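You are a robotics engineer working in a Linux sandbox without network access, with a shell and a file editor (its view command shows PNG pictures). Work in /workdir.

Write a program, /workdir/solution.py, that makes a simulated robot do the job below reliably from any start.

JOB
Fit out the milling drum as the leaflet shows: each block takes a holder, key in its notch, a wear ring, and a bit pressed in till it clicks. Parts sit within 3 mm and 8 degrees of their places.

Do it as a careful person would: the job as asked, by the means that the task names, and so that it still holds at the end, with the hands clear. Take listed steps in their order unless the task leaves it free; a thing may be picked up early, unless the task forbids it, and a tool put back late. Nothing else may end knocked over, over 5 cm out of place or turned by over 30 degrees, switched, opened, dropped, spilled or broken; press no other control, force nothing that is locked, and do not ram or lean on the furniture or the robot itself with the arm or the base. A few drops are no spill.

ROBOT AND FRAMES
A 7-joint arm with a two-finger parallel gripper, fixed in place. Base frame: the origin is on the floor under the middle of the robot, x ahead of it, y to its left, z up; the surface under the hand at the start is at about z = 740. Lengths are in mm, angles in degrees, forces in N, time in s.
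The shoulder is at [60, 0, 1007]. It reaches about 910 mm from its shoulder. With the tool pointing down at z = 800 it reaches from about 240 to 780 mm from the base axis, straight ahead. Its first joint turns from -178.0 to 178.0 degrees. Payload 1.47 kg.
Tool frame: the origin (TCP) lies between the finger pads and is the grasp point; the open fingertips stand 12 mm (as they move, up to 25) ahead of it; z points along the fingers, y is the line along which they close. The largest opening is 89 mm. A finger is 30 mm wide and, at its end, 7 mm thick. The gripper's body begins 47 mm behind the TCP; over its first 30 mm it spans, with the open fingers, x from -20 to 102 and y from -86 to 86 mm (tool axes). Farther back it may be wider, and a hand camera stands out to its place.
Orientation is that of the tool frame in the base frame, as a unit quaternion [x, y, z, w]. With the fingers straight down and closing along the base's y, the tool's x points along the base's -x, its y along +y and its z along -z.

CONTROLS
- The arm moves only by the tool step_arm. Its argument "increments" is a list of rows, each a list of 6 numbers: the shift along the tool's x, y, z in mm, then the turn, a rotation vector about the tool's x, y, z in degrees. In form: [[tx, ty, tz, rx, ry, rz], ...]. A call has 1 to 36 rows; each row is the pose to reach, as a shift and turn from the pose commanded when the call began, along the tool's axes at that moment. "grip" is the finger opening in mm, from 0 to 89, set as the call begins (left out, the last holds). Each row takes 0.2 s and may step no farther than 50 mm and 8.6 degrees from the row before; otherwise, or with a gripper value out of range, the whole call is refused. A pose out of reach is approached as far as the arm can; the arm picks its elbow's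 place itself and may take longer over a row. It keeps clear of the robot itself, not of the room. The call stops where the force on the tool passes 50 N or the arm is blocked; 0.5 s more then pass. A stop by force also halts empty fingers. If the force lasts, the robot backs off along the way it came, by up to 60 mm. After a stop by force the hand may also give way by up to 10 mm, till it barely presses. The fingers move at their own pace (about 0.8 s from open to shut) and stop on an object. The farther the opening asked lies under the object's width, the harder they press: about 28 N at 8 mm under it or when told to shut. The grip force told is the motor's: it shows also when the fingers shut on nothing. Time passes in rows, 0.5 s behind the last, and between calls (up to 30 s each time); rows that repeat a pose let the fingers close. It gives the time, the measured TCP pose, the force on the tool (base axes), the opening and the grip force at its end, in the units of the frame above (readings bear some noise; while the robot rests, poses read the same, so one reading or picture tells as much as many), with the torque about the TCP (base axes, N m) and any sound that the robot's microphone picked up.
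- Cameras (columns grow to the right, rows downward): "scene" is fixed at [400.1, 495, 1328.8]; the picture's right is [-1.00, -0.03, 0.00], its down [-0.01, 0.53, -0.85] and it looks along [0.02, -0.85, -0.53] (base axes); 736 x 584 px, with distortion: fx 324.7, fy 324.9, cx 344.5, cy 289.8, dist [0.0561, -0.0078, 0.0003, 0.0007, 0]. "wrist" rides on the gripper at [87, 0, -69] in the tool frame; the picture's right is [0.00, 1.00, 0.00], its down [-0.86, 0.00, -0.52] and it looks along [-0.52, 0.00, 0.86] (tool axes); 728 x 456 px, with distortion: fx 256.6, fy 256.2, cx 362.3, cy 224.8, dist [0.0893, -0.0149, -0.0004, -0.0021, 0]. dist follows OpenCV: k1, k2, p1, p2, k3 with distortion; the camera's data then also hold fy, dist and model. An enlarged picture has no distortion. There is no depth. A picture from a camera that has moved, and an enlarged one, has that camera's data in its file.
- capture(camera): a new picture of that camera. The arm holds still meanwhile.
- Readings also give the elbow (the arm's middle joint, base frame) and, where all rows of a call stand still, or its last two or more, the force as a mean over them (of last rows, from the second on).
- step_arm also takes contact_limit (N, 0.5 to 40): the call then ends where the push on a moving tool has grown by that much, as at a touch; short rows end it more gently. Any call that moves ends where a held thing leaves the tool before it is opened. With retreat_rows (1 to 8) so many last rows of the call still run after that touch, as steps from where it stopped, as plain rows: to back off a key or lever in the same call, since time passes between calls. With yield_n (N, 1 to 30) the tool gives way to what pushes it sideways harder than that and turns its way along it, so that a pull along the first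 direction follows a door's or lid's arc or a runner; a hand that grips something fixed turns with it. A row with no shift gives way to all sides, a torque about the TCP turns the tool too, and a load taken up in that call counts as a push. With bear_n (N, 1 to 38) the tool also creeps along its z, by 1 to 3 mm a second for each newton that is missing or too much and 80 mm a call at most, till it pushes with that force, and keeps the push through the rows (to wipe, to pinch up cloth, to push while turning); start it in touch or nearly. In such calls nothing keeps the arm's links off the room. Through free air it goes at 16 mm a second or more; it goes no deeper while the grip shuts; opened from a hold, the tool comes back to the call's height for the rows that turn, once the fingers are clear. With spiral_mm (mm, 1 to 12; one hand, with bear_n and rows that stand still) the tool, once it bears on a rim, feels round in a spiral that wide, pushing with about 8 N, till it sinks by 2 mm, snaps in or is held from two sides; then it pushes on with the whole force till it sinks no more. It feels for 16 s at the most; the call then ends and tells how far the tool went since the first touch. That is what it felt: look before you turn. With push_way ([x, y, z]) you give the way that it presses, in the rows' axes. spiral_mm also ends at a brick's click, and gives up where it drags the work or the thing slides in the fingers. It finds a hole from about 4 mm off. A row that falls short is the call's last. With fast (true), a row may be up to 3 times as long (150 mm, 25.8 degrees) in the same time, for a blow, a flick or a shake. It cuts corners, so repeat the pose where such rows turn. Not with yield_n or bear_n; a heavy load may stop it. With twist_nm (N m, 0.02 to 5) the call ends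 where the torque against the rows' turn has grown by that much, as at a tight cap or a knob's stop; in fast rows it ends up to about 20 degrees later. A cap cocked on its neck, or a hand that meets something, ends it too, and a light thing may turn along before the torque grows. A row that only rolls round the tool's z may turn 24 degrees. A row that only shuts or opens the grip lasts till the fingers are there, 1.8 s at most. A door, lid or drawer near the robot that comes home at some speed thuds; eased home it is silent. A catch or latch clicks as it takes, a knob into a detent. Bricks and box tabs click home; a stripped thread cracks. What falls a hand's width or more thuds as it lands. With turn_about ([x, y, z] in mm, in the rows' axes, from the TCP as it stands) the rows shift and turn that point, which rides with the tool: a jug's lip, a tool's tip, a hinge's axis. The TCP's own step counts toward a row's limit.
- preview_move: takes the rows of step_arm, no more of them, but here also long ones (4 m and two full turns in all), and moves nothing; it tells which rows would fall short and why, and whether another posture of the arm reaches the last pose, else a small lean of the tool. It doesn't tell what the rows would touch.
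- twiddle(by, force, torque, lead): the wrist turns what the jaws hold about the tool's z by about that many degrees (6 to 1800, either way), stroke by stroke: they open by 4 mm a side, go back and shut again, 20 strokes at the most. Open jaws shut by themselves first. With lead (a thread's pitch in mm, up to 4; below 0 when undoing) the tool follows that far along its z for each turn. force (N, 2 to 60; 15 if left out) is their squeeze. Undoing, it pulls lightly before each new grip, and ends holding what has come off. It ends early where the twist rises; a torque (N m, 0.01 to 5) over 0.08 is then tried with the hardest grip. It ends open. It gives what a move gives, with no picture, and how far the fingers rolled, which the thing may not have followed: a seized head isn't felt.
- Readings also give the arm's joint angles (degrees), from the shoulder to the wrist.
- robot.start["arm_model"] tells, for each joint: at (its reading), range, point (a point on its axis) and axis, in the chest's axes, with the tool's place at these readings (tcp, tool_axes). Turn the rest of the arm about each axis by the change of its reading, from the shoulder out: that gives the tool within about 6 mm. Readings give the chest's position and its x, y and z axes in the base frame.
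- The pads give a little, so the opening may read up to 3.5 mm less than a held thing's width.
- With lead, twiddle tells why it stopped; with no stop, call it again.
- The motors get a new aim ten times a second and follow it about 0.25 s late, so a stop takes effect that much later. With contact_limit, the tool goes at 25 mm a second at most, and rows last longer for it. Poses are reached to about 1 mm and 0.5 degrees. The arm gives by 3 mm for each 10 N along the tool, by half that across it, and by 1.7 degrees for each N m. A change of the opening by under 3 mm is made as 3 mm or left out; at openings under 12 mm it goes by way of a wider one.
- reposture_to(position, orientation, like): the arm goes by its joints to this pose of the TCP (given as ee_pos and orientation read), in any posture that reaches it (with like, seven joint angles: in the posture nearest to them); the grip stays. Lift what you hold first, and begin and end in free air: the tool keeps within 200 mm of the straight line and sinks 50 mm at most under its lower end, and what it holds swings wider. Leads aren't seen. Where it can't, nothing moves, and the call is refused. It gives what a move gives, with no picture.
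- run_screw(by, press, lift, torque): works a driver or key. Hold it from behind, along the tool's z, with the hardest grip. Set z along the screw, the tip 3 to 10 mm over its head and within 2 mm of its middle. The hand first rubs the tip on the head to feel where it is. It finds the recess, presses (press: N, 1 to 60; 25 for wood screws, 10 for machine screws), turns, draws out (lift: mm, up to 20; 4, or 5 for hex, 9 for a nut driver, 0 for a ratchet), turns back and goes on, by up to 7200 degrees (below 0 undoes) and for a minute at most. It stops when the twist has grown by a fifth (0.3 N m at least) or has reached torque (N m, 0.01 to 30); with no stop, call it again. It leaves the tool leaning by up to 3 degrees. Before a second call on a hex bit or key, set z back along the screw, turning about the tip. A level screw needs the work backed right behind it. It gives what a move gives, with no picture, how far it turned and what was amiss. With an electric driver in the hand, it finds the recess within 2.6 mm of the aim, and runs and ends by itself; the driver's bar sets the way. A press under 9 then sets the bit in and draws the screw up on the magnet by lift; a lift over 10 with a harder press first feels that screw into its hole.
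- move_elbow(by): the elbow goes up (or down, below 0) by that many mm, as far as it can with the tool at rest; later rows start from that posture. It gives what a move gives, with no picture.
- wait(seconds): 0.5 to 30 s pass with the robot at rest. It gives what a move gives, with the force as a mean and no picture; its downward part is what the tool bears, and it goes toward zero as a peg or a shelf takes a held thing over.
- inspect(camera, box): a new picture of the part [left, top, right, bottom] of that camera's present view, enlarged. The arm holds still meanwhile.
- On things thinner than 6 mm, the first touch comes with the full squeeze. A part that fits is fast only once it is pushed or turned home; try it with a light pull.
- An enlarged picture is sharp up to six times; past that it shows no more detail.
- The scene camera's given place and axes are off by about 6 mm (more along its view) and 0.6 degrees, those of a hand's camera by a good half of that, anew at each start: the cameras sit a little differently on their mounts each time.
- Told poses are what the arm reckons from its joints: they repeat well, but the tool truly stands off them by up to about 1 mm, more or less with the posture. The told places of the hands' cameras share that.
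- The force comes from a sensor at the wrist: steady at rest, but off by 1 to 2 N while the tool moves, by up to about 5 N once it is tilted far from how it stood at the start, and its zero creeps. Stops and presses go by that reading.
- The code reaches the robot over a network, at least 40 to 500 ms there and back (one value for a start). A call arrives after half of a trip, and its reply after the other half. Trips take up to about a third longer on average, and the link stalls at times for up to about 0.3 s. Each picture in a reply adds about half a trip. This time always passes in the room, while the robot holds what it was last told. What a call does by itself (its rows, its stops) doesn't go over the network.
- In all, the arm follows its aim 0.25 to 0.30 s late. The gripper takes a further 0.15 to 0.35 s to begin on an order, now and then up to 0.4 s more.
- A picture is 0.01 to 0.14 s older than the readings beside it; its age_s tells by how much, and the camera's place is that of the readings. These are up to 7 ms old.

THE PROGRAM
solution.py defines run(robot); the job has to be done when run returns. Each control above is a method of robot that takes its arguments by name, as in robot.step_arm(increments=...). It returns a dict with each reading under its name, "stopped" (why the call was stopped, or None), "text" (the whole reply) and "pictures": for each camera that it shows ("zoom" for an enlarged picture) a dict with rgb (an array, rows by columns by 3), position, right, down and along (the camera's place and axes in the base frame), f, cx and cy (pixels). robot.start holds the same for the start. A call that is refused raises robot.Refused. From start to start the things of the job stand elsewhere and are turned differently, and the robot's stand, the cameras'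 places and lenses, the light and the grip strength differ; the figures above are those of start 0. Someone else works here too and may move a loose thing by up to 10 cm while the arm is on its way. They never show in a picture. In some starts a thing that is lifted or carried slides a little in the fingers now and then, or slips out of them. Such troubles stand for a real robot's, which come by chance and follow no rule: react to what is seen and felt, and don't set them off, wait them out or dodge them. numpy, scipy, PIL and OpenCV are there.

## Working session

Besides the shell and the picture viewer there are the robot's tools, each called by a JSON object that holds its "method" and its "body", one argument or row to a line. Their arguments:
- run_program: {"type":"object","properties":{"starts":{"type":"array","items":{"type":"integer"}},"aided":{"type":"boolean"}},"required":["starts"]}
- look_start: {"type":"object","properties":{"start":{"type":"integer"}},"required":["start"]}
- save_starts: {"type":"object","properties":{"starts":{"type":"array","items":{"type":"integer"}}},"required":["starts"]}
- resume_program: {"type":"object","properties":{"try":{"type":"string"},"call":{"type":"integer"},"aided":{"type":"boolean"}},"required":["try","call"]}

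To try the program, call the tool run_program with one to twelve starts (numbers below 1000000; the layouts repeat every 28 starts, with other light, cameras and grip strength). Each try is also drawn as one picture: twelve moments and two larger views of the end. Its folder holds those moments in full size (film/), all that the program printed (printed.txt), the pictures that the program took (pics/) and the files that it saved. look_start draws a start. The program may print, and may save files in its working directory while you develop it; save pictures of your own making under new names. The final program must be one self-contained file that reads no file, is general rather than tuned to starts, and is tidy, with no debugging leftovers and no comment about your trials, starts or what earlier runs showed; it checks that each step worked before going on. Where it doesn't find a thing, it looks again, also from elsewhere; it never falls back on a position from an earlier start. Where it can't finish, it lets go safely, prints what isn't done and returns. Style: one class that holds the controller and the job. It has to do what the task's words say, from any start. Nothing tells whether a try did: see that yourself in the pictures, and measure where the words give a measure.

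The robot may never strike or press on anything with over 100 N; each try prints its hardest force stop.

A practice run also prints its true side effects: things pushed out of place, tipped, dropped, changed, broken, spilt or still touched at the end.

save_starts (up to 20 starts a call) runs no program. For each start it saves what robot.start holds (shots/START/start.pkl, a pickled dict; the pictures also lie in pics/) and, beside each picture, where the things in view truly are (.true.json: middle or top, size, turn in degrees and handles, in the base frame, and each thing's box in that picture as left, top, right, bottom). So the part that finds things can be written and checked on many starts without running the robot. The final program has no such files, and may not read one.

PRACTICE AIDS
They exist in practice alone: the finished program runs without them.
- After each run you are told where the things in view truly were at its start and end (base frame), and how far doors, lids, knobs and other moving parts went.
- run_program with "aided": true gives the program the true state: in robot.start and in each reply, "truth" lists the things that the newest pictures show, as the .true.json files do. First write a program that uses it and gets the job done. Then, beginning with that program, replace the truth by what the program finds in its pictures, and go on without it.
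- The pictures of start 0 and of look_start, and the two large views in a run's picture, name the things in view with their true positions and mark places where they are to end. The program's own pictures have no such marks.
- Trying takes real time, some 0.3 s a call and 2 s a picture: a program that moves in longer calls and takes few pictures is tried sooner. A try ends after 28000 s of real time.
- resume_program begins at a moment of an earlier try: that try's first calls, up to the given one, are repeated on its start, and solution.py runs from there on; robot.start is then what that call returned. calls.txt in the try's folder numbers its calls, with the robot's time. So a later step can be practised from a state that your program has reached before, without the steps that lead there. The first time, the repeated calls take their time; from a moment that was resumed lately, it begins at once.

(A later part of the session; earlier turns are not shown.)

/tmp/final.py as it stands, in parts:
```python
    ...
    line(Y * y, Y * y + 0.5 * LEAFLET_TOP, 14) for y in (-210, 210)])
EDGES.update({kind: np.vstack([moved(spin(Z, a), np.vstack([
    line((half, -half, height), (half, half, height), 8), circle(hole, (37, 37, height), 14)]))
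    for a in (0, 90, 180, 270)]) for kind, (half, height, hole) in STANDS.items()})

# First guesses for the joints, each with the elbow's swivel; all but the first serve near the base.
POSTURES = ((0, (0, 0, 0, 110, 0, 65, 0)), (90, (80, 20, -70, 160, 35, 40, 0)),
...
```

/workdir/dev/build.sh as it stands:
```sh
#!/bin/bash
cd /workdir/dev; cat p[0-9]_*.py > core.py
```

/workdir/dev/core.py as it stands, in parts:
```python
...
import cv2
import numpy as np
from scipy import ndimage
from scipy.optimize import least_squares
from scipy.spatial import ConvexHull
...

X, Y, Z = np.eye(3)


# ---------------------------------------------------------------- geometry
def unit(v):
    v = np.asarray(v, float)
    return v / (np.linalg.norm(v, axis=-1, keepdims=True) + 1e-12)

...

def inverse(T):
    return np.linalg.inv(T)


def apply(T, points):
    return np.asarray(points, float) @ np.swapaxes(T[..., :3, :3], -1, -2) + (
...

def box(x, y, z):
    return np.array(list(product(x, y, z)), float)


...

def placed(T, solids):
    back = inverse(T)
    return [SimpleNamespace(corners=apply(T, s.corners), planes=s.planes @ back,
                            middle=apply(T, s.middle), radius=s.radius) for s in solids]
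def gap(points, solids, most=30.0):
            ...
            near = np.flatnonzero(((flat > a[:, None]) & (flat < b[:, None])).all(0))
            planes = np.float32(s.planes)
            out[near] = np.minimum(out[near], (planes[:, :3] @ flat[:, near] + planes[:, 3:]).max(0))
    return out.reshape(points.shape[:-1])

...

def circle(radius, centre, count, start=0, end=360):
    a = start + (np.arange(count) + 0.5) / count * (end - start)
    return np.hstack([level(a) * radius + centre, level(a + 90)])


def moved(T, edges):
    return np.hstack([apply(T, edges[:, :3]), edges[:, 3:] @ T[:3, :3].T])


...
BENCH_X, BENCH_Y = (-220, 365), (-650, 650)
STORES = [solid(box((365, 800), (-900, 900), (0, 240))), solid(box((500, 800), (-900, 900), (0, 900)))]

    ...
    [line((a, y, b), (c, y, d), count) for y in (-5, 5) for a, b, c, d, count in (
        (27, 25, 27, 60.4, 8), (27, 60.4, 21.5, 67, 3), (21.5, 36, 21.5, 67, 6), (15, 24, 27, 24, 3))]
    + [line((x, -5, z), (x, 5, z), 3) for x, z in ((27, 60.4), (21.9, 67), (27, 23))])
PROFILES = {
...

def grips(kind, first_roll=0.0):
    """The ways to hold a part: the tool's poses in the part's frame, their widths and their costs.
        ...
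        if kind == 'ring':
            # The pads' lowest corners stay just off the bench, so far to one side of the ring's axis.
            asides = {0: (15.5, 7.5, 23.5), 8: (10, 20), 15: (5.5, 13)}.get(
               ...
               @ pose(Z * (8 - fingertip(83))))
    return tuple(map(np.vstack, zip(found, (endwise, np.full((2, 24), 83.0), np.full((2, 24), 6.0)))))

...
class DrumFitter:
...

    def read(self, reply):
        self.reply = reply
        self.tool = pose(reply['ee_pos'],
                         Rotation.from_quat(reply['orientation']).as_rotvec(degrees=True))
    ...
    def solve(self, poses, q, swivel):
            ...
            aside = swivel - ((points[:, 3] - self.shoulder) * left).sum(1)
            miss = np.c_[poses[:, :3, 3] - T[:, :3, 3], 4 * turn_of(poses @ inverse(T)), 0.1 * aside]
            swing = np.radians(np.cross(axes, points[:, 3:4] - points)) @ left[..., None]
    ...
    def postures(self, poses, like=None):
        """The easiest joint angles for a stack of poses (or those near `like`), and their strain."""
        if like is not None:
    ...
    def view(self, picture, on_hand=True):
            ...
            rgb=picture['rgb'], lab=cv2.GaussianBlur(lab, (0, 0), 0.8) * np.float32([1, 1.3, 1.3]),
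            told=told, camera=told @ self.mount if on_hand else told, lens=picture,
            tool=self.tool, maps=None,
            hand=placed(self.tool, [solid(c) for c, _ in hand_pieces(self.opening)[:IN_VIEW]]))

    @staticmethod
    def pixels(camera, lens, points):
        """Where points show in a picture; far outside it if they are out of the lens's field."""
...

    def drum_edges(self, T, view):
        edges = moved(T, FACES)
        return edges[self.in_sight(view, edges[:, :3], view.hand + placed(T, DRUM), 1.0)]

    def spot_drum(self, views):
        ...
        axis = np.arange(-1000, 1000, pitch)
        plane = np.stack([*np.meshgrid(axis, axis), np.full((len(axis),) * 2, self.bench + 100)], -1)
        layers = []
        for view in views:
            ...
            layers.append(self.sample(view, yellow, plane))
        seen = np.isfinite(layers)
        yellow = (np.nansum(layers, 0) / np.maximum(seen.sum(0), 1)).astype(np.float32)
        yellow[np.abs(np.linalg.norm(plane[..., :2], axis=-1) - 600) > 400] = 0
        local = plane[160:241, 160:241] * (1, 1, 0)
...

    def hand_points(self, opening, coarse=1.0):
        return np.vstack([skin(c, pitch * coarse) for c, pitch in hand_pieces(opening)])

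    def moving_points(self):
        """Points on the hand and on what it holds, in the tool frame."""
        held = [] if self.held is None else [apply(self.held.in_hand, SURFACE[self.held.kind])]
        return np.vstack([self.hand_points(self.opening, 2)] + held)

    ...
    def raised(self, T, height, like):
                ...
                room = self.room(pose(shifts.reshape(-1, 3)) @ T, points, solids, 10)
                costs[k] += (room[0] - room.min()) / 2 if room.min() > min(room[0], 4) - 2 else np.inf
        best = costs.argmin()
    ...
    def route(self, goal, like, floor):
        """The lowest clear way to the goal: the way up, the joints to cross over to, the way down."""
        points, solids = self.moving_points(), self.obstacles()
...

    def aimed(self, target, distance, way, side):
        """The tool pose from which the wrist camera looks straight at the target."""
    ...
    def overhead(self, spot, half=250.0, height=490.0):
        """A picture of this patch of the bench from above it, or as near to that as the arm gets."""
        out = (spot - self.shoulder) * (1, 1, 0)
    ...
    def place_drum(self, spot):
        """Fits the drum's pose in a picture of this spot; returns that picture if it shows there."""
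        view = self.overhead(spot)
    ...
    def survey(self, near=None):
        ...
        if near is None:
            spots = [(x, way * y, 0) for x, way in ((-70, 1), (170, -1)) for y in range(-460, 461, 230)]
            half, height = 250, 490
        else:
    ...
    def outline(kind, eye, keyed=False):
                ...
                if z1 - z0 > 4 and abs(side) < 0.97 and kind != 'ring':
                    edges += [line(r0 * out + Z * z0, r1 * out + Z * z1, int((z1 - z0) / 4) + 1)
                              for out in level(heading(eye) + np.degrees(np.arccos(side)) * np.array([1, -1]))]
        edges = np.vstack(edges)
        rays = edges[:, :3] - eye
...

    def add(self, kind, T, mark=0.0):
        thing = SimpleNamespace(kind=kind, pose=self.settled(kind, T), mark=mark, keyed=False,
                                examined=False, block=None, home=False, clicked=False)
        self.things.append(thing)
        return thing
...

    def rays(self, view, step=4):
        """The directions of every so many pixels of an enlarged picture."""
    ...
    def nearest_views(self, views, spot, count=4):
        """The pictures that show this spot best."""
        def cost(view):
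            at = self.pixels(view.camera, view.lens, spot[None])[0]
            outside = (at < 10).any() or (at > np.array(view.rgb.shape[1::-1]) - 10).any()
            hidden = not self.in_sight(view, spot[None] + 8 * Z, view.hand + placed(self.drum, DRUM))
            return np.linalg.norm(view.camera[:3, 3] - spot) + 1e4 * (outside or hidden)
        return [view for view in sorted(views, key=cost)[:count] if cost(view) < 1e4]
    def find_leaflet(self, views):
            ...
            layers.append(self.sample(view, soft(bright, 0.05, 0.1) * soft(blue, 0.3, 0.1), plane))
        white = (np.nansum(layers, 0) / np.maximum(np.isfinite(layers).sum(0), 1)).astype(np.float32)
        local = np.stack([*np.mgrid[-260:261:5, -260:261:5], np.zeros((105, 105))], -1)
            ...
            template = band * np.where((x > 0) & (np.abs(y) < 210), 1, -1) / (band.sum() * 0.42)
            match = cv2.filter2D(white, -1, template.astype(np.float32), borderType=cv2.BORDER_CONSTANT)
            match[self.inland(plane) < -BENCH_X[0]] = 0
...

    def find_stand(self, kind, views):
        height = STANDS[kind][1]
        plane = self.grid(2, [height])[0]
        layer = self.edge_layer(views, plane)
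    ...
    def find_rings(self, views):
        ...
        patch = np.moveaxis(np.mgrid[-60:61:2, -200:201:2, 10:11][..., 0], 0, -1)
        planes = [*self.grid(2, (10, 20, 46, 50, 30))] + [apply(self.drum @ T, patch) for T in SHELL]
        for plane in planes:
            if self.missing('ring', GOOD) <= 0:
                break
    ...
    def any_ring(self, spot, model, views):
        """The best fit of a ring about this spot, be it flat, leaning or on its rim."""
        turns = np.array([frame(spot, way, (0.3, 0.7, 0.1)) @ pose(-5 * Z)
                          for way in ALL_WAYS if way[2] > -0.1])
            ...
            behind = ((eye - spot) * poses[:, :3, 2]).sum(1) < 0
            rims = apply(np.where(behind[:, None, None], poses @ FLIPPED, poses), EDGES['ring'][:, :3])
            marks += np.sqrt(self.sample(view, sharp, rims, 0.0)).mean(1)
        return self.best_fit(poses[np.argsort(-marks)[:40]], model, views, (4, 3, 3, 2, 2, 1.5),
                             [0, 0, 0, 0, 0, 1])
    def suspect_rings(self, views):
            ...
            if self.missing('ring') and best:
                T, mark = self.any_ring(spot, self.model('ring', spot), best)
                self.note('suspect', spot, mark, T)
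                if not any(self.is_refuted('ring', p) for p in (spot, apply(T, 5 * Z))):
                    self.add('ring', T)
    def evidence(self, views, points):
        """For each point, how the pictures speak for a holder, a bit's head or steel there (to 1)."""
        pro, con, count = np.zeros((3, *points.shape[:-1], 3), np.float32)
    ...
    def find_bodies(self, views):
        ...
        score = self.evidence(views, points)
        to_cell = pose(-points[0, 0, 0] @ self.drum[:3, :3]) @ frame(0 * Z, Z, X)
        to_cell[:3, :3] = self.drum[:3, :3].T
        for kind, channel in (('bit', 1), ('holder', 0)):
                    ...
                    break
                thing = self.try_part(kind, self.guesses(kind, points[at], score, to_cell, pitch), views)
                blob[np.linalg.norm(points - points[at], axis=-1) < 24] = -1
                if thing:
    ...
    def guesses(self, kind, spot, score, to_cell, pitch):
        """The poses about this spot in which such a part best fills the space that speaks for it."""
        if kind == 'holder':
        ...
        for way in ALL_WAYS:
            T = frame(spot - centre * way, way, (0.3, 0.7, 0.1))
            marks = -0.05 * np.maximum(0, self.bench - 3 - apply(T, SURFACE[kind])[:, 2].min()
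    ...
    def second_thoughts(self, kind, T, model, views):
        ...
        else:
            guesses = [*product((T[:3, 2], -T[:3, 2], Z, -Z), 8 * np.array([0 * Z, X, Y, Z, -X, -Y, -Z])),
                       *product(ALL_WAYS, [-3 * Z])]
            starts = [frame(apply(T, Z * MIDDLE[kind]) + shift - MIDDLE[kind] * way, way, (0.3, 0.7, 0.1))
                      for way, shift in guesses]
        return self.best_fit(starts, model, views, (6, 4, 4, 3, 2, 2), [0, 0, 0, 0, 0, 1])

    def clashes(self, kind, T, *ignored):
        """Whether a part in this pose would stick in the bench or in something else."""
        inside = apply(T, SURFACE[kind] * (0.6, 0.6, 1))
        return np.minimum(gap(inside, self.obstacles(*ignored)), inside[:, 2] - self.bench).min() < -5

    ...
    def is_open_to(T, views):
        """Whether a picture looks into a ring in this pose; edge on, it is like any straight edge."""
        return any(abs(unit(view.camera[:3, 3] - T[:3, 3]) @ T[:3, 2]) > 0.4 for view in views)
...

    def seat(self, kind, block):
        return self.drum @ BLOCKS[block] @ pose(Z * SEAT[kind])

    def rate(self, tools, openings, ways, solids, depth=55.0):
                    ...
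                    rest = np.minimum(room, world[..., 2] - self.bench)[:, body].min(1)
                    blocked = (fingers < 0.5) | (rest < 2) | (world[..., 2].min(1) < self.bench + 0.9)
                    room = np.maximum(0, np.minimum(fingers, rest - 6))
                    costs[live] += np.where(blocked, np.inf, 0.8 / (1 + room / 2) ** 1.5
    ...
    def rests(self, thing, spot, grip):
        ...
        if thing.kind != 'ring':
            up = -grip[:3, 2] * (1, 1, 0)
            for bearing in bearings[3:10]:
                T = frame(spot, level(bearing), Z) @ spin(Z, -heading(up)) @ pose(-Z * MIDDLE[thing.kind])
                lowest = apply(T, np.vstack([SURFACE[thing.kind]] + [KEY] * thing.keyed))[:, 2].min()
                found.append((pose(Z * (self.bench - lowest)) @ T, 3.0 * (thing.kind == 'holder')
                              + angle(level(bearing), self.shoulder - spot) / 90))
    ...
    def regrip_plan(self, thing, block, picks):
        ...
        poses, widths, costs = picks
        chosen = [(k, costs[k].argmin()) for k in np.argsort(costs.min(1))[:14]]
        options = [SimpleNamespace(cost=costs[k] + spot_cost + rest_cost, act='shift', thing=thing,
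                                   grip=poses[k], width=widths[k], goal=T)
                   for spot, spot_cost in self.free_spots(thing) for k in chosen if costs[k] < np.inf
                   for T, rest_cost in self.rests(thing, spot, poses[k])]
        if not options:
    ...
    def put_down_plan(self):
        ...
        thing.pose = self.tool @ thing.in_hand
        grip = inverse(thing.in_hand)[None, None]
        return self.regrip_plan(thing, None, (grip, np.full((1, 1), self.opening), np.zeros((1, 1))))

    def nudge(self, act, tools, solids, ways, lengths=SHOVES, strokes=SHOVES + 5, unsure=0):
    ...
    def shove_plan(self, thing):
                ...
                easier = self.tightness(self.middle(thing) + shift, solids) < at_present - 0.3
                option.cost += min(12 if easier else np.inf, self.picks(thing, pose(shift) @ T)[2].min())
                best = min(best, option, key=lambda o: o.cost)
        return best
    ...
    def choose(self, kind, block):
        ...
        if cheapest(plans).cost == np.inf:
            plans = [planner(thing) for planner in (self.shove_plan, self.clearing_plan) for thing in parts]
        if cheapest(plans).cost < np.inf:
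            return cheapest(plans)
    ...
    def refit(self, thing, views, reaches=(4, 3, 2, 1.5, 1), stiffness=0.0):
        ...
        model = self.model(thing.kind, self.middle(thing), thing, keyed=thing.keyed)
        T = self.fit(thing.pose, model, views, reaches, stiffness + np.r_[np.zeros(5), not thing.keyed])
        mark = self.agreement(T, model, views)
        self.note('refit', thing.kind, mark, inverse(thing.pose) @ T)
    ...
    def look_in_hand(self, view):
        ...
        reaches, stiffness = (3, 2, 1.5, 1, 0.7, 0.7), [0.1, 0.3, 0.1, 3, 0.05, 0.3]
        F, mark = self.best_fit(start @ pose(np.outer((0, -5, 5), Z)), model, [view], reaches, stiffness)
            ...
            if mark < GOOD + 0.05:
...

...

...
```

```bash
cd /workdir/dev; cat > e2.py <<'E'
from ed import *
def S(f,*pairs):
    for a,b in zip(pairs[::2],pairs[1::2]): sub(f,a,b)
S('p1_base.py',
"""            planes = np.float32(s.planes)
            out[near] = np.minimum(out[near], (planes[:, :3] @ flat[:, near] + planes[:, 3:]).max(0))
""","""            normals, offsets = np.hsplit(np.float32(s.planes), [3])
            out[near] = np.minimum(out[near], (normals @ flat[:, near] + offsets).max(0))
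""",
"STORES = [solid(box((365, 800), (-900, 900), (0, 240))), solid(box((500, 800), (-900, 900), (0, 900)))]",
"STORES = [solid(box((x, 800), (-900, 900), (0, z))) for x, z in ((365, 240), (500, 900))]",
"        (27, 25, 27, 60.4, 8), (27, 60.4, 21.5, 67, 3), (21.5, 36, 21.5, 67, 6), (15, 24, 27, 24, 3))]",
"        (27, 25, 27, 60.4, 8), (27, 60.4, 21.5, 67, 3),\n        (21.5, 36, 21.5, 67, 6), (15, 24, 27, 24, 3))]",
"# The pads' lowest corners stay just off the bench, so far to one side of the ring's axis.",
"# The pads' lowest corners stay just off the bench, so far aside of the ring's axis.",
"    return tuple(map(np.vstack, zip(found, (endwise, np.full((2, 24), 83.0), np.full((2, 24), 6.0)))))",
"    each = np.ones(endwise.shape[:2])\n    return tuple(map(np.vstack, zip(found, (endwise, 83 * each, 6 * each))))",
'''def box(x, y, z):
''','''def box(x, y, z):
    """All points with one each of these coordinates."""
''',
'''def placed(T, solids):
''','''def placed(T, solids):
    """These solids, brought to a pose."""
''',
'''def circle(radius, centre, count, start=0, end=360):
''','''def circle(radius, centre, count, start=0, end=360):
    """Edge points on a level arc."""
''',
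'''def moved(T, edges):
''','''def moved(T, edges):
    """These edge points, brought to a pose."""
''',
'''def grips(kind, first_roll=0.0):''','''def hand_points(opening, coarse=1.0):
    """Points all over the hand, in the tool frame."""
    return np.vstack([skin(corners, pitch * coarse) for corners, pitch in hand_pieces(opening)])


def grips(kind, first_roll):''',
"X, Y, Z = np.eye(3)\n","X, Y, Z = np.eye(3)\nASKEW = np.array([0.3, 0.7, 0.1])   # an x axis for frames whose roll doesn't matter\n",
"""def inverse(T):
    return np.linalg.inv(T)


""","",
"import numpy as np\n","import numpy as np\nfrom numpy.linalg import inv as inverse, norm\n")
S('p2_arm.py',
"            miss = np.c_[poses[:, :3, 3] - T[:, :3, 3], 4 * turn_of(poses @ inverse(T)), 0.1 * aside]",
"            miss = np.c_[(poses - T)[:, :3, 3], 4 * turn_of(poses @ inverse(T)), 0.1 * aside]",
"The easiest joint angles for a stack of poses (or those near `like`), and their strain.",
"The easiest joint angles for a stack of poses, or those near `like`, and the strain.",
'''    def read(self, reply):
''','''    def read(self, reply):
        """Takes in a reply of the robot, and checks that a held part is still held."""
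''')
S('p3_cam.py',
"""        plane = np.stack([*np.meshgrid(axis, axis), np.full((len(axis),) * 2, self.bench + 100)], -1)
""","""        plane = np.stack(np.meshgrid(axis, axis, [self.bench + 100]), -1)[:, :, 0]
""",
"""            told=told, camera=told @ self.mount if on_hand else told, lens=picture,
            tool=self.tool, maps=None,
""","""            told=told, camera=told @ self.mount if on_hand else told, lens=picture,
""",
'''    def drum_edges(self, T, view):
''','''    def drum_edges(self, T, view):
        """The edges of the blocks' faces that show in a picture if the drum has this pose."""
''')
S('p4_move.py',
"""    def hand_points(self, opening, coarse=1.0):
        return np.vstack([skin(c, pitch * coarse) for c, pitch in hand_pieces(opening)])

""","",
"                costs[k] += (room[0] - room.min()) / 2 if room.min() > min(room[0], 4) - 2 else np.inf",
"                clear = room.min() > min(room[0], 4) - 2\n                costs[k] += (room[0] - room.min()) / 2 if clear else np.inf",
"The lowest clear way to the goal: the way up, the joints to cross over to, the way down.",
"The lowest clear way to the goal: the way up, the joints to swing to, the way down.",
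"A picture of this patch of the bench from above it, or as near to that as the arm gets.",
"A picture of this patch of the bench from as nearly above it as the arm gets.",
"Fits the drum's pose in a picture of this spot; returns that picture if it shows there.",
"Fits the drum's pose in a picture of this spot; returns that picture.",
"            spots = [(x, way * y, 0) for x, way in ((-70, 1), (170, -1)) for y in range(-460, 461, 230)]",
"            spots = [(x, way * y, 0) for x, way in ((-70, 1), (170, -1))\n                     for y in range(-460, 461, 230)]",
"    def aimed(self, target","    @staticmethod\n    def aimed(target")
S('p5_find.py',
"""                    edges += [line(r0 * out + Z * z0, r1 * out + Z * z1, int((z1 - z0) / 4) + 1)
                              for out in level(heading(eye) + np.degrees(np.arccos(side)) * np.array([1, -1]))]
""","""                    flanks = level(heading(eye) + np.degrees(np.arccos(side)) * np.r_[1, -1])
                    edges += [line(r0 * out + Z * z0, r1 * out + Z * z1, int((z1 - z0) / 4) + 1)
                              for out in flanks]
""",
"    def rays(self, view, step=4):","    @staticmethod\n    def rays(view, step=4):",
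'''        """The pictures that show this spot best."""
''','''        """The pictures that show this spot best."""
        drum = placed(self.drum, DRUM)

''',
"view.hand + placed(self.drum, DRUM))\n            return np.linalg.norm(view.camera","view.hand + drum)\n            return np.linalg.norm(view.camera",
"        white = (np.nansum(layers, 0) / np.maximum(np.isfinite(layers).sum(0), 1)).astype(np.float32)",
"        white = mean_of_seen(layers)",
"            match = cv2.filter2D(white, -1, template.astype(np.float32), borderType=cv2.BORDER_CONSTANT)",
"            match = cv2.filter2D(white, -1, np.float32(template), borderType=cv2.BORDER_CONSTANT)",
"""        planes = [*self.grid(2, (10, 20, 46, 50, 30))] + [apply(self.drum @ T, patch) for T in SHELL]
        for plane in planes:
""","""        on_shell = [apply(self.drum @ T, patch) for T in SHELL]
        for plane in [*self.grid(2, (10, 20, 46, 50, 30)), *on_shell]:
""",
"""            rims = apply(np.where(behind[:, None, None], poses @ FLIPPED, poses), EDGES['ring'][:, :3])
            marks += np.sqrt(self.sample(view, sharp, rims, 0.0)).mean(1)
""","""            facing = np.where(behind[:, None, None], poses @ FLIPPED, poses)
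            rims = apply(facing, EDGES['ring'][:, :3])
            marks += np.sqrt(self.sample(view, sharp, rims, 0.0)).mean(1)
""",
"For each point, how the pictures speak for a holder, a bit's head or steel there (to 1).",
"For each point, how far the pictures speak for a holder, a bit's head or steel there.",
"""                thing = self.try_part(kind, self.guesses(kind, points[at], score, to_cell, pitch), views)
""","""                starts = self.guesses(kind, points[at], score, to_cell, pitch)
                thing = self.try_part(kind, starts, views)
""",
"The poses about this spot in which such a part best fills the space that speaks for it.",
"The poses about this spot in which such a part best fits the evidence.",
"""            guesses = [*product((T[:3, 2], -T[:3, 2], Z, -Z), 8 * np.array([0 * Z, X, Y, Z, -X, -Y, -Z])),
                       *product(ALL_WAYS, [-3 * Z])]
            starts = [frame(apply(T, Z * MIDDLE[kind]) + shift - MIDDLE[kind] * way, way, (0.3, 0.7, 0.1))
                      for way, shift in guesses]
""","""            spot, shifts = apply(T, Z * MIDDLE[kind]), 8 * np.array([0 * Z, X, Y, Z, -X, -Y, -Z])
            guesses = [*product((T[:3, 2], -T[:3, 2], Z, -Z), shifts), *product(ALL_WAYS, [-3 * Z])]
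            starts = [frame(spot + shift - MIDDLE[kind] * way, way, ASKEW)
                      for way, shift in guesses]
""",
"frame(spot, way, (0.3, 0.7, 0.1))","frame(spot, way, ASKEW)",
"frame(spot - centre * way, way, (0.3, 0.7, 0.1))","frame(spot - centre * way, way, ASKEW)",
"        return np.minimum(gap(inside, self.obstacles(*ignored)), inside[:, 2] - self.bench).min() < -5",
"        return self.room(T[None], inside, self.obstacles(*ignored))[0] < -5",
"        inside = apply(T, SURFACE[kind] * (0.6, 0.6, 1))\n","        inside = SURFACE[kind] * (0.6, 0.6, 1)\n",
"Whether a picture looks into a ring in this pose; edge on, it is like any straight edge.",
"Whether a picture looks into a ring in this pose; edge on, it is like any edge.",
"""                T, mark = self.any_ring(spot, self.model('ring', spot), best)
                self.note('suspect', spot, mark, T)
""","""                T, _ = self.any_ring(spot, self.model('ring', spot), best)
                self.note('suspect', spot, _, T)
""",
'''    def add(self, kind, T, mark=0.0):
''','''    def add(self, kind, T, mark=0.0):
        """Notes a thing as known. `mark` is how well pictures bear it out, `keyed` whether a
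        holder's key is known, `block` where it is fitted and `home` whether it sits right there."""
''',
'''    def find_stand(self, kind, views):
''','''    def find_stand(self, kind, views):
        """Finds a wooden stand by the outline and the holes of its top."""
''',
"""        to_cell = pose(-points[0, 0, 0] @ self.drum[:3, :3]) @ frame(0 * Z, Z, X)
""","""        to_cell = pose(-points[0, 0, 0] @ self.drum[:3, :3])
""")
S('p3_cam.py',"""        seen = np.isfinite(layers)
        yellow = (np.nansum(layers, 0) / np.maximum(seen.sum(0), 1)).astype(np.float32)
""","""        yellow = mean_of_seen(layers)
""")
S('p1_base.py','''def box(x, y, z):''','''def mean_of_seen(layers):
    """The mean of a stack of images, leaving out what is not a number."""
    return np.float32(np.nansum(layers, 0) / np.maximum(np.isfinite(layers).sum(0), 1))


def box(x, y, z):''')
S('p6_plan.py',
"""                    blocked = (fingers < 0.5) | (rest < 2) | (world[..., 2].min(1) < self.bench + 0.9)
""","""                    lowest = world[..., 2].min(1) - self.bench
                    blocked = (fingers < 0.5) | (rest < 2) | (lowest < 0.9)
""",
"""            up = -grip[:3, 2] * (1, 1, 0)
""","""            hand_up = spin(Z, -heading(-grip[:3, 2])) @ pose(-Z * MIDDLE[thing.kind])
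            body = np.vstack([SURFACE[thing.kind]] + [KEY] * thing.keyed)
""",
"""                T = frame(spot, level(bearing), Z) @ spin(Z, -heading(up)) @ pose(-Z * MIDDLE[thing.kind])
                lowest = apply(T, np.vstack([SURFACE[thing.kind]] + [KEY] * thing.keyed))[:, 2].min()
""","""                T = frame(spot, level(bearing), Z) @ hand_up
                lowest = apply(T, body)[:, 2].min()
""",
"""        chosen = [(k, costs[k].argmin()) for k in np.argsort(costs.min(1))[:14]]
""","""        chosen = [(k, costs[k].argmin()) for k in np.argsort(costs.min(1))[:14]
                  if costs[k].min() < np.inf]
""",
"for k in chosen if costs[k] < np.inf\n","for k in chosen\n",
"""        grip = inverse(thing.in_hand)[None, None]
        return self.regrip_plan(thing, None, (grip, np.full((1, 1), self.opening), np.zeros((1, 1))))
""","""        pick = inverse(thing.in_hand), self.opening, 0.0
        return self.regrip_plan(thing, None, [np.array([[value]]) for value in pick])
""",
"""                option.cost += min(12 if easier else np.inf, self.picks(thing, pose(shift) @ T)[2].min())
""","""                onward = self.picks(thing, pose(shift) @ T)[2].min()
                option.cost += min(12, onward) if easier else onward
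""",
"""            plans = [planner(thing) for planner in (self.shove_plan, self.clearing_plan) for thing in parts]
""","""            plans = [*map(self.shove_plan, parts), *map(self.clearing_plan, parts)]
""",
'''    def seat(self, kind, block):
''','''    def seat(self, kind, block):
        """The pose of such a part when it is fitted to this block."""
''')
S('p7_hand.py',
"""        T = self.fit(thing.pose, model, views, reaches, stiffness + np.r_[np.zeros(5), not thing.keyed])
""","""        stiffness = stiffness + np.r_[np.zeros(5), not thing.keyed]
        T = self.fit(thing.pose, model, views, reaches, stiffness)
""",
"""        F, mark = self.best_fit(start @ pose(np.outer((0, -5, 5), Z)), model, [view], reaches, stiffness)
""","""        starts = start @ pose(np.outer((0, -5, 5), Z))
        F, mark = self.best_fit(starts, model, [view], reaches, stiffness)
""",
"""                          for x, z, pitch in product((-12, -6, 0, 6, 12), (-6, 0, 6, 12, 18), pitches)]
                F, mark = max((F, mark), self.best_fit(starts, model, [view], (4,) + reaches, stiffness),
                              key=lambda found: found[1])
""","""                          for x, z, pitch in box(range(-12, 13, 6), range(-6, 19, 6), pitches)]
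                other = self.best_fit(starts, model, [view], (4,) + reaches, stiffness)
                F, mark = max((F, mark), other, key=lambda found: found[1])
""",
"Takes the hand to 55 mm short of the plan's grip, and returns that grip's present pose.",
"Takes the hand to 55 mm short of the plan's grip; returns that grip's present pose.",
"""        thing.in_hand[1, 3] += (inverse(plan.grip) - thing.in_hand)[1] @ (0, 0, MIDDLE[thing.kind], 1)
""","""        centring = (inverse(plan.grip) - thing.in_hand)[1] @ (0, 0, MIDDLE[thing.kind], 1)
        thing.in_hand[1, 3] += centring
""",
"""        bearing, length, rise = box(range(0, 360, 20), range(1, 362, 40), least + np.r_[0, 35, 70]).T
        starts = pose(np.outer(rise, Z)) @ self.tool
""","""        bearing, length, rise = box(range(0, 360, 20), range(1, 362, 40), (0, 35, 70)).T
        starts = pose(np.outer(least + rise, Z)) @ self.tool
""",
"""        costs = ((1.5 + np.abs(last - first).max(1) / 50) * (self.peril(starts) + self.peril(ends)) / 2
                 + length / 800 + strain / 4)
""","""        seconds = 1.5 + np.abs(last - first).max(1) / 50
        costs = seconds * (self.peril(starts) + self.peril(ends)) / 2 + length / 800 + strain / 4
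""",
"""                over = self.room(self.forward(np.linspace(first[k], last[k], 16))[0], points, solids)
                if up.min() > min(up[0], 4) - 2 and over.min() > 12:
""","""                over = self.forward(np.linspace(first[k], last[k], 16))[0]
                if up.min() > min(up[0], 4) - 2 and self.room(over, points, solids).min() > 12:
""",
"""            self.travel(pose(Z * 30) @ plan.goal @ inverse(thing.in_hand), then=plan.goal @ plan.grip)
""","""            self.travel(pose(Z * 30) @ plan.goal @ inverse(thing.in_hand),
                        then=plan.goal @ plan.grip)
""",
"""            met = self.follow([self.held_at(seat, end - 4)], 1.2, contact_limit=26, yield_n=2) or met
""","""            beyond = self.held_at(seat, end - 4)
            met = self.follow([beyond], 1.2, contact_limit=26, yield_n=2) or met
""",
"""                self.follow([pose(axis * (TRAVEL[thing.kind] + 16 - self.short_of(seat))) @ self.tool], 5)
""","""                back = TRAVEL[thing.kind] + 16 - self.short_of(seat)
                self.follow([pose(axis * back) @ self.tool], 5)
""",
"""            if self.read(self.robot.step_arm(increments=[[*step @ self.tool[:3, :3], 0, 0, 0]]))['stopped']:
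""","""            row = [*step @ self.tool[:3, :3], 0, 0, 0]
            if self.read(self.robot.step_arm(increments=[row]))['stopped']:
""",
"""        # The stack sags towards the notch: the tip is led a little past upright, and the fingertips'
        # long side runs that way.
""","""        # The stack sags towards the notch: the tip is led a little past upright, and the
        # fingertips' long side runs that way.
""",
"""        costs = (self.rate(pose(homeward) @ tools, 0, axis, self.obstacles(thing), 25 - homeward @ axis)
                 + np.abs(leans) / 8 + 2 * np.abs(level(rolls)[:, 1]))
""","""        costs = np.abs(leans) / 8 + 2 * np.abs(level(rolls)[:, 1]) + self.rate(
            pose(homeward) @ tools, 0, axis, self.obstacles(thing), 25 - homeward @ axis)
""",
'''    def view_of_held(self, *more):
''','''    def view_of_held(self, *more):
        """An enlarged picture of the held part and of these further points."""
''')
S('p8_job.py',
"""            blocks = [block for block in range(len(BLOCKS)) if self.setbacks[kind][block] < 9
                      and not self.done(kind, block) and all(self.done(k, block) for k in PARTS[:stage])]
""","""            blocks = [block for block in range(len(BLOCKS))
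                      if self.setbacks[kind][block] < 9 and not self.done(kind, block)
                      and all(self.done(below, block) for below in PARTS[:stage])]
""",
'''    def work(self):
''','''    def work(self):
        """Does the whole job, clears the hand away and tells what came of it."""
''')
import glob,re
for f in sorted(glob.glob('p[0-9]_*.py')):
    s=open(f).read(); s=s.replace('self.hand_points(','hand_points(').replace('np.linalg.norm(','norm('); open(f,'w').write(s)
E
python3 e2.py && python3 mk.py final /tmp/final.py; awk 'length>100 {print NR": "$0}' /tmp/final.py; python3 unused.py /tmp/final.py | tr ';' '\n' | grep -v "nodoc\|kw once"; grep -n "view\.tool\|v\.tool\|\.maps" core.py dbg.py off.py; grep -n "norm(.*,$" -A1 /tmp/final.py | head -20; grep -n "norm(" /tmp/final.py | wc -l
```

```text
44
```

```bash
cd /workdir/dev; cat > align.py <<'E'
import tokenize,sys
for f in sys.argv[1:]:
    toks=list(tokenize.generate_tokens(open(f).readline)); stack=[]; last=0
    for i,t in enumerate(toks):
        if t.type in(tokenize.NL,tokenize.NEWLINE,tokenize.COMMENT,tokenize.INDENT,tokenize.DEDENT): continue
        if t.start[0]>last and stack and stack[-1] is not None and t.start[1]!=stack[-1]: print(f,t.start[0],'want',stack[-1],'is',t.start[1],t.line.strip()[:70])
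        last=t.end[0]
        if t.type==tokenize.OP and t.string in '([{': stack.append(None if toks[i+1].type in(tokenize.NL,tokenize.COMMENT) else t.end[1])
        elif t.type==tokenize.OP and t.string in ')]}': stack.pop()
E
python3 align.py /tmp/final.py; grep -n "hand_points" *.py | grep -v "^core\|^p[0-9]_\|^e[12]" | head; cat t25.py
```

```text
/tmp/final.py 248 want 31 is 4 for a in (0, 90, 180, 270)]) for kind, (half, height, hole) in STANDS.
/tmp/final.py 1653 want 24 is 28 or self.inland(spot) < 45 + nudge.stray * outward):
t10.py:11:    q,st=J.postures(M[None]); pts=J.hand_points(W[s,r]+8); w=apply(M,pts); g=gap(w,S); d=-P[s,0][2,:3]
t14.py:13:        st=J.postures(tools)[1]; P=J.hand_points(8); w=apply(tools,P); m=np.where(P[:,2]<-35,6.,0)
t15.py:8:P,W,C=grips('ring'); tools=t.pose@P; S=J.obstacles(t,bit); pts=J.hand_points(52); m=np.where(pts[:,2]<-35,6.,0)
t21.py:9:        H=J.hand_points(W[k]+8); w=apply(tools[k],H); m=np.where(H[:,2]<-35,6,0)
t21.py:14:        k=int(o[-1]); H=J.hand_points(W[k]+8); m=np.where(H[:,2]<-35,6,0); print(o[:-1].round(1),end=' ')
t27.py:10:    T=pose(s*k)@goal; P=apply(T,J.hand_points(43.6)); g=gap(P,sol); q=J.postures(T[None],J.joints)[0]
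t60.py:12:    T=x['tool']; print(T[:3,3],T[:3,2]*100,x['opening'],gap(apply(T,J.hand_points(x['opening'])),sol,200).min())
t60.py:15:for T in path: print(T[:3,3],gap(apply(T,J.hand_points(d[3]['opening'])),sol,200).min().round())
"""regression of the finder on the first surveys of recorded runs"""
from t23 import *
import re
for run in sys.argv[1:]:
    k=int(re.search(r'v(\d+)\] found',open(f'/workdir/runs/{run}/log.txt').read())[1])
    J,vs=load(run,range(3,k+1)); old=pickle.load(open(f'/workdir/runs/{run}/v{k+1:03d}.pkl','rb'))['things']; J.things=[]
    log=[]; J.note=lambda *a: log.append(a)
    t=time.time(); J.find_things(vs[-10:]+vs[:-10]); J.suspect_rings(vs); t=time.time()-t
    out=[]
    for o in old:
        if o.kind in PARTS:
            n=min([t for t in J.things if t.kind==o.kind],key=lambda t:np.linalg.norm(J.middle(t)-J.middle(o)))
            if np.linalg.norm(J.middle(n)-J.middle(o))>3 or angle(n.pose[:3,2],o.pose[:3,2])>10: out.append((o.kind,J.middle(o).round(),J.middle(n).round()))
    print(run,f'{t:.0f}s',len(log),[J.missing(k) for k in PARTS],'min marks',[round(min(t.mark for t in J.things if t.kind==k),2) for k in PARTS],out,
          flush=True)
```

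```bash
cd /workdir/dev; cat > e2.py <<'E'
from ed import *
sub('p1_base.py',"""EDGES.update({kind: np.vstack([moved(spin(Z, a), np.vstack([
    line((half, -half, height), (half, half, height), 8), circle(hole, (37, 37, height), 14)]))
    for a in (0, 90, 180, 270)]) for kind, (half, height, hole) in STANDS.items()})
""","""EDGES.update({
    kind: np.vstack([moved(spin(Z, a), edges) for a in (0, 90, 180, 270) for edges in (
        line((half, -half, height), (half, half, height), 8), circle(hole, (37, 37, height), 14))])
    for kind, (half, height, hole) in STANDS.items()})
""")
E
python3 e2.py; python3 mk.py final /tmp/final.py; awk 'length>100 {print NR": "$0}' /tmp/final.py
export OMP_NUM_THREADS=1 OPENBLAS_NUM_THREADS=1
(python3 t25.py 040_start117 040_start118 040_start104 > /tmp/a.txt 2>&1 & python3 t74.py > /tmp/b.txt 2>&1; wait); cat /tmp/a.txt /tmp/b.txt; python3 mk.py dev; cat ../solution.py
```

```text
040_start117 22s 12 [0, 0, 0] min marks [np.float64(0.54), np.float64(0.79), np.float64(0.57)] []
040_start118 52s 11 [0, 0, 0] min marks [np.float64(0.56), 0.0, np.float64(0.65)] []
040_start104 86s 12 [0, 0, 0] min marks [np.float64(0.45), 0.0, np.float64(0.44)] []
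040_start122 121 shift 13.1 0 0 19.4 [ 0.4   0.28 -0.87] 3
040_start117 50 shove 23.4 [-1.    0.09  0.  ] 100 0 [ 0.53  0.56 -0.64] 14
040_start117 50 shove 19.2 [ 1. -0. -0.] 20 0 [ 0.46  0.43 -0.77] 22
040_start117 50 shove 20.4 [-1.  0.  0.] 100 0 [ 0.29  0.64 -0.71] 23
040_start117 50 shift 19.9 0 0 83.0 [-0.    0.5  -0.87] 1
040_start117 62 shove 22.6 [-0.95  0.31  0.  ] 100 0 [ 0.5   0.53 -0.68] 20
040_start117 62 shove 18.4 [-0.92  0.39  0.  ] 20 0 [ 0.04  0.73 -0.69] 24
040_start117 62 tow 17.2 [-0.5  -0.87  0.  ] 40 27.4 [ 0.48  0.47 -0.74] 28
040_start117 62 shift 22.4 0 0 83.0 [ 0.2   0.46 -0.87] 2
040_start117 98 tow 16.7 [-0.94 -0.34  0.  ] 60 27.4 [-0.09  0.71 -0.7 ] 29
040_start117 98 shift 20.5 0 0 49.13049713516799 [-0.09  0.71 -0.7 ] 2
import sys; sys.path.insert(0,'/workdir/dev')
from dbg import *
def run(robot):
    Rec(robot).work()
```

```bash
cd /workdir/dev; sed -i 's/def free_spots(self, thing, count=5):/def free_spots(self, thing, count=10):/' p6_plan.py; ./build.sh; rm -f cache/shift_*
export OMP_NUM_THREADS=1 OPENBLAS_NUM_THREADS=1
(python3 t75.py 040_start104 040_start110 040_start113 039_start109 037_start96 037_start102 > /tmp/a.txt 2>&1 & python3 t74.py > /tmp/b.txt 2>&1; wait); cat /tmp/a.txt /tmp/b.txt
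```

```text
040_start104 bit 8.6 [ -57. -229.   70.] [ -28. -294.   69.] 35 [ 1.8  0.1 50.7 19.1] []
040_start110 bit 10.4 [  54. -234.   70.] [ -58. -294.   72.] 15 [ 3.7  0.7 80.5 17.2] []
040_start113 bit 5.9 [-104. -301.   62.] [ -77. -393.   61.] 157 [ 6.7  1.  79.  24.3] []
040_start113 bit 6.9 [ 119. -414.   61.] [ -65. -388.   60.] 96 [ 6.   1.  85.8 26.3] []
040_start113 bit 7.4 [ 225. -150.   61.] [ -83. -326.   60.] 167 [  7.6   2.4 109.   30. ] []
039_start109 holder 18.8 [-84. 197. 145.] [ 90. 330.  99.] 51 [  4.2   1.6 125.9  26.7] []
037_start96 holder 14.2 [  9. 523.  64.] [-67. 523.  64.] 131 [ 5.8  0.4 52.8 30. ] []
037_start96 holder 14.8 [-165.  -20.   67.] [   6. -316.   70.] 65 [ 12.1  21.5 237.1  30. ] []
037_start96 bit 6.3 [ -80. -377.   70.] [ -47. -514.   60.] 19 [ 2.8  0.2 57.7 29.2] []
037_start102 holder 15.0 [ 40. 257.  65.] [170.  71.  65.] 148 [  7.6   2.6 124.8  14.3] []
037_start102 bit 6.5 [ -60. -295.  117.] [ -69. -530.   66.] 164 [  5.1   1.8 109.4  30. ] []
[  5.77   3.03 101.15  25.2 ]
040_start122 121 shift 13.1 0 0 19.4 [ 0.4   0.28 -0.87] 3
040_start117 50 shove 23.4 [-1.    0.09  0.  ] 100 0 [ 0.53  0.56 -0.64] 16
040_start117 50 shift 20.0 0 0 83.0 [-0.    0.64 -0.77] 2
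040_start117 62 shove 22.6 [-0.95  0.31  0.  ] 100 0 [ 0.5   0.53 -0.68] 20
040_start117 62 shift 22.6 0 0 83.0 [ 0.28  0.65 -0.71] 2
040_start117 98 tow 16.7 [-0.94 -0.34  0.  ] 60 27.4 [-0.09  0.71 -0.7 ] 28
040_start117 98 shift 20.5 0 0 49.13049713516799 [-0.09  0.71 -0.7 ] 4
```

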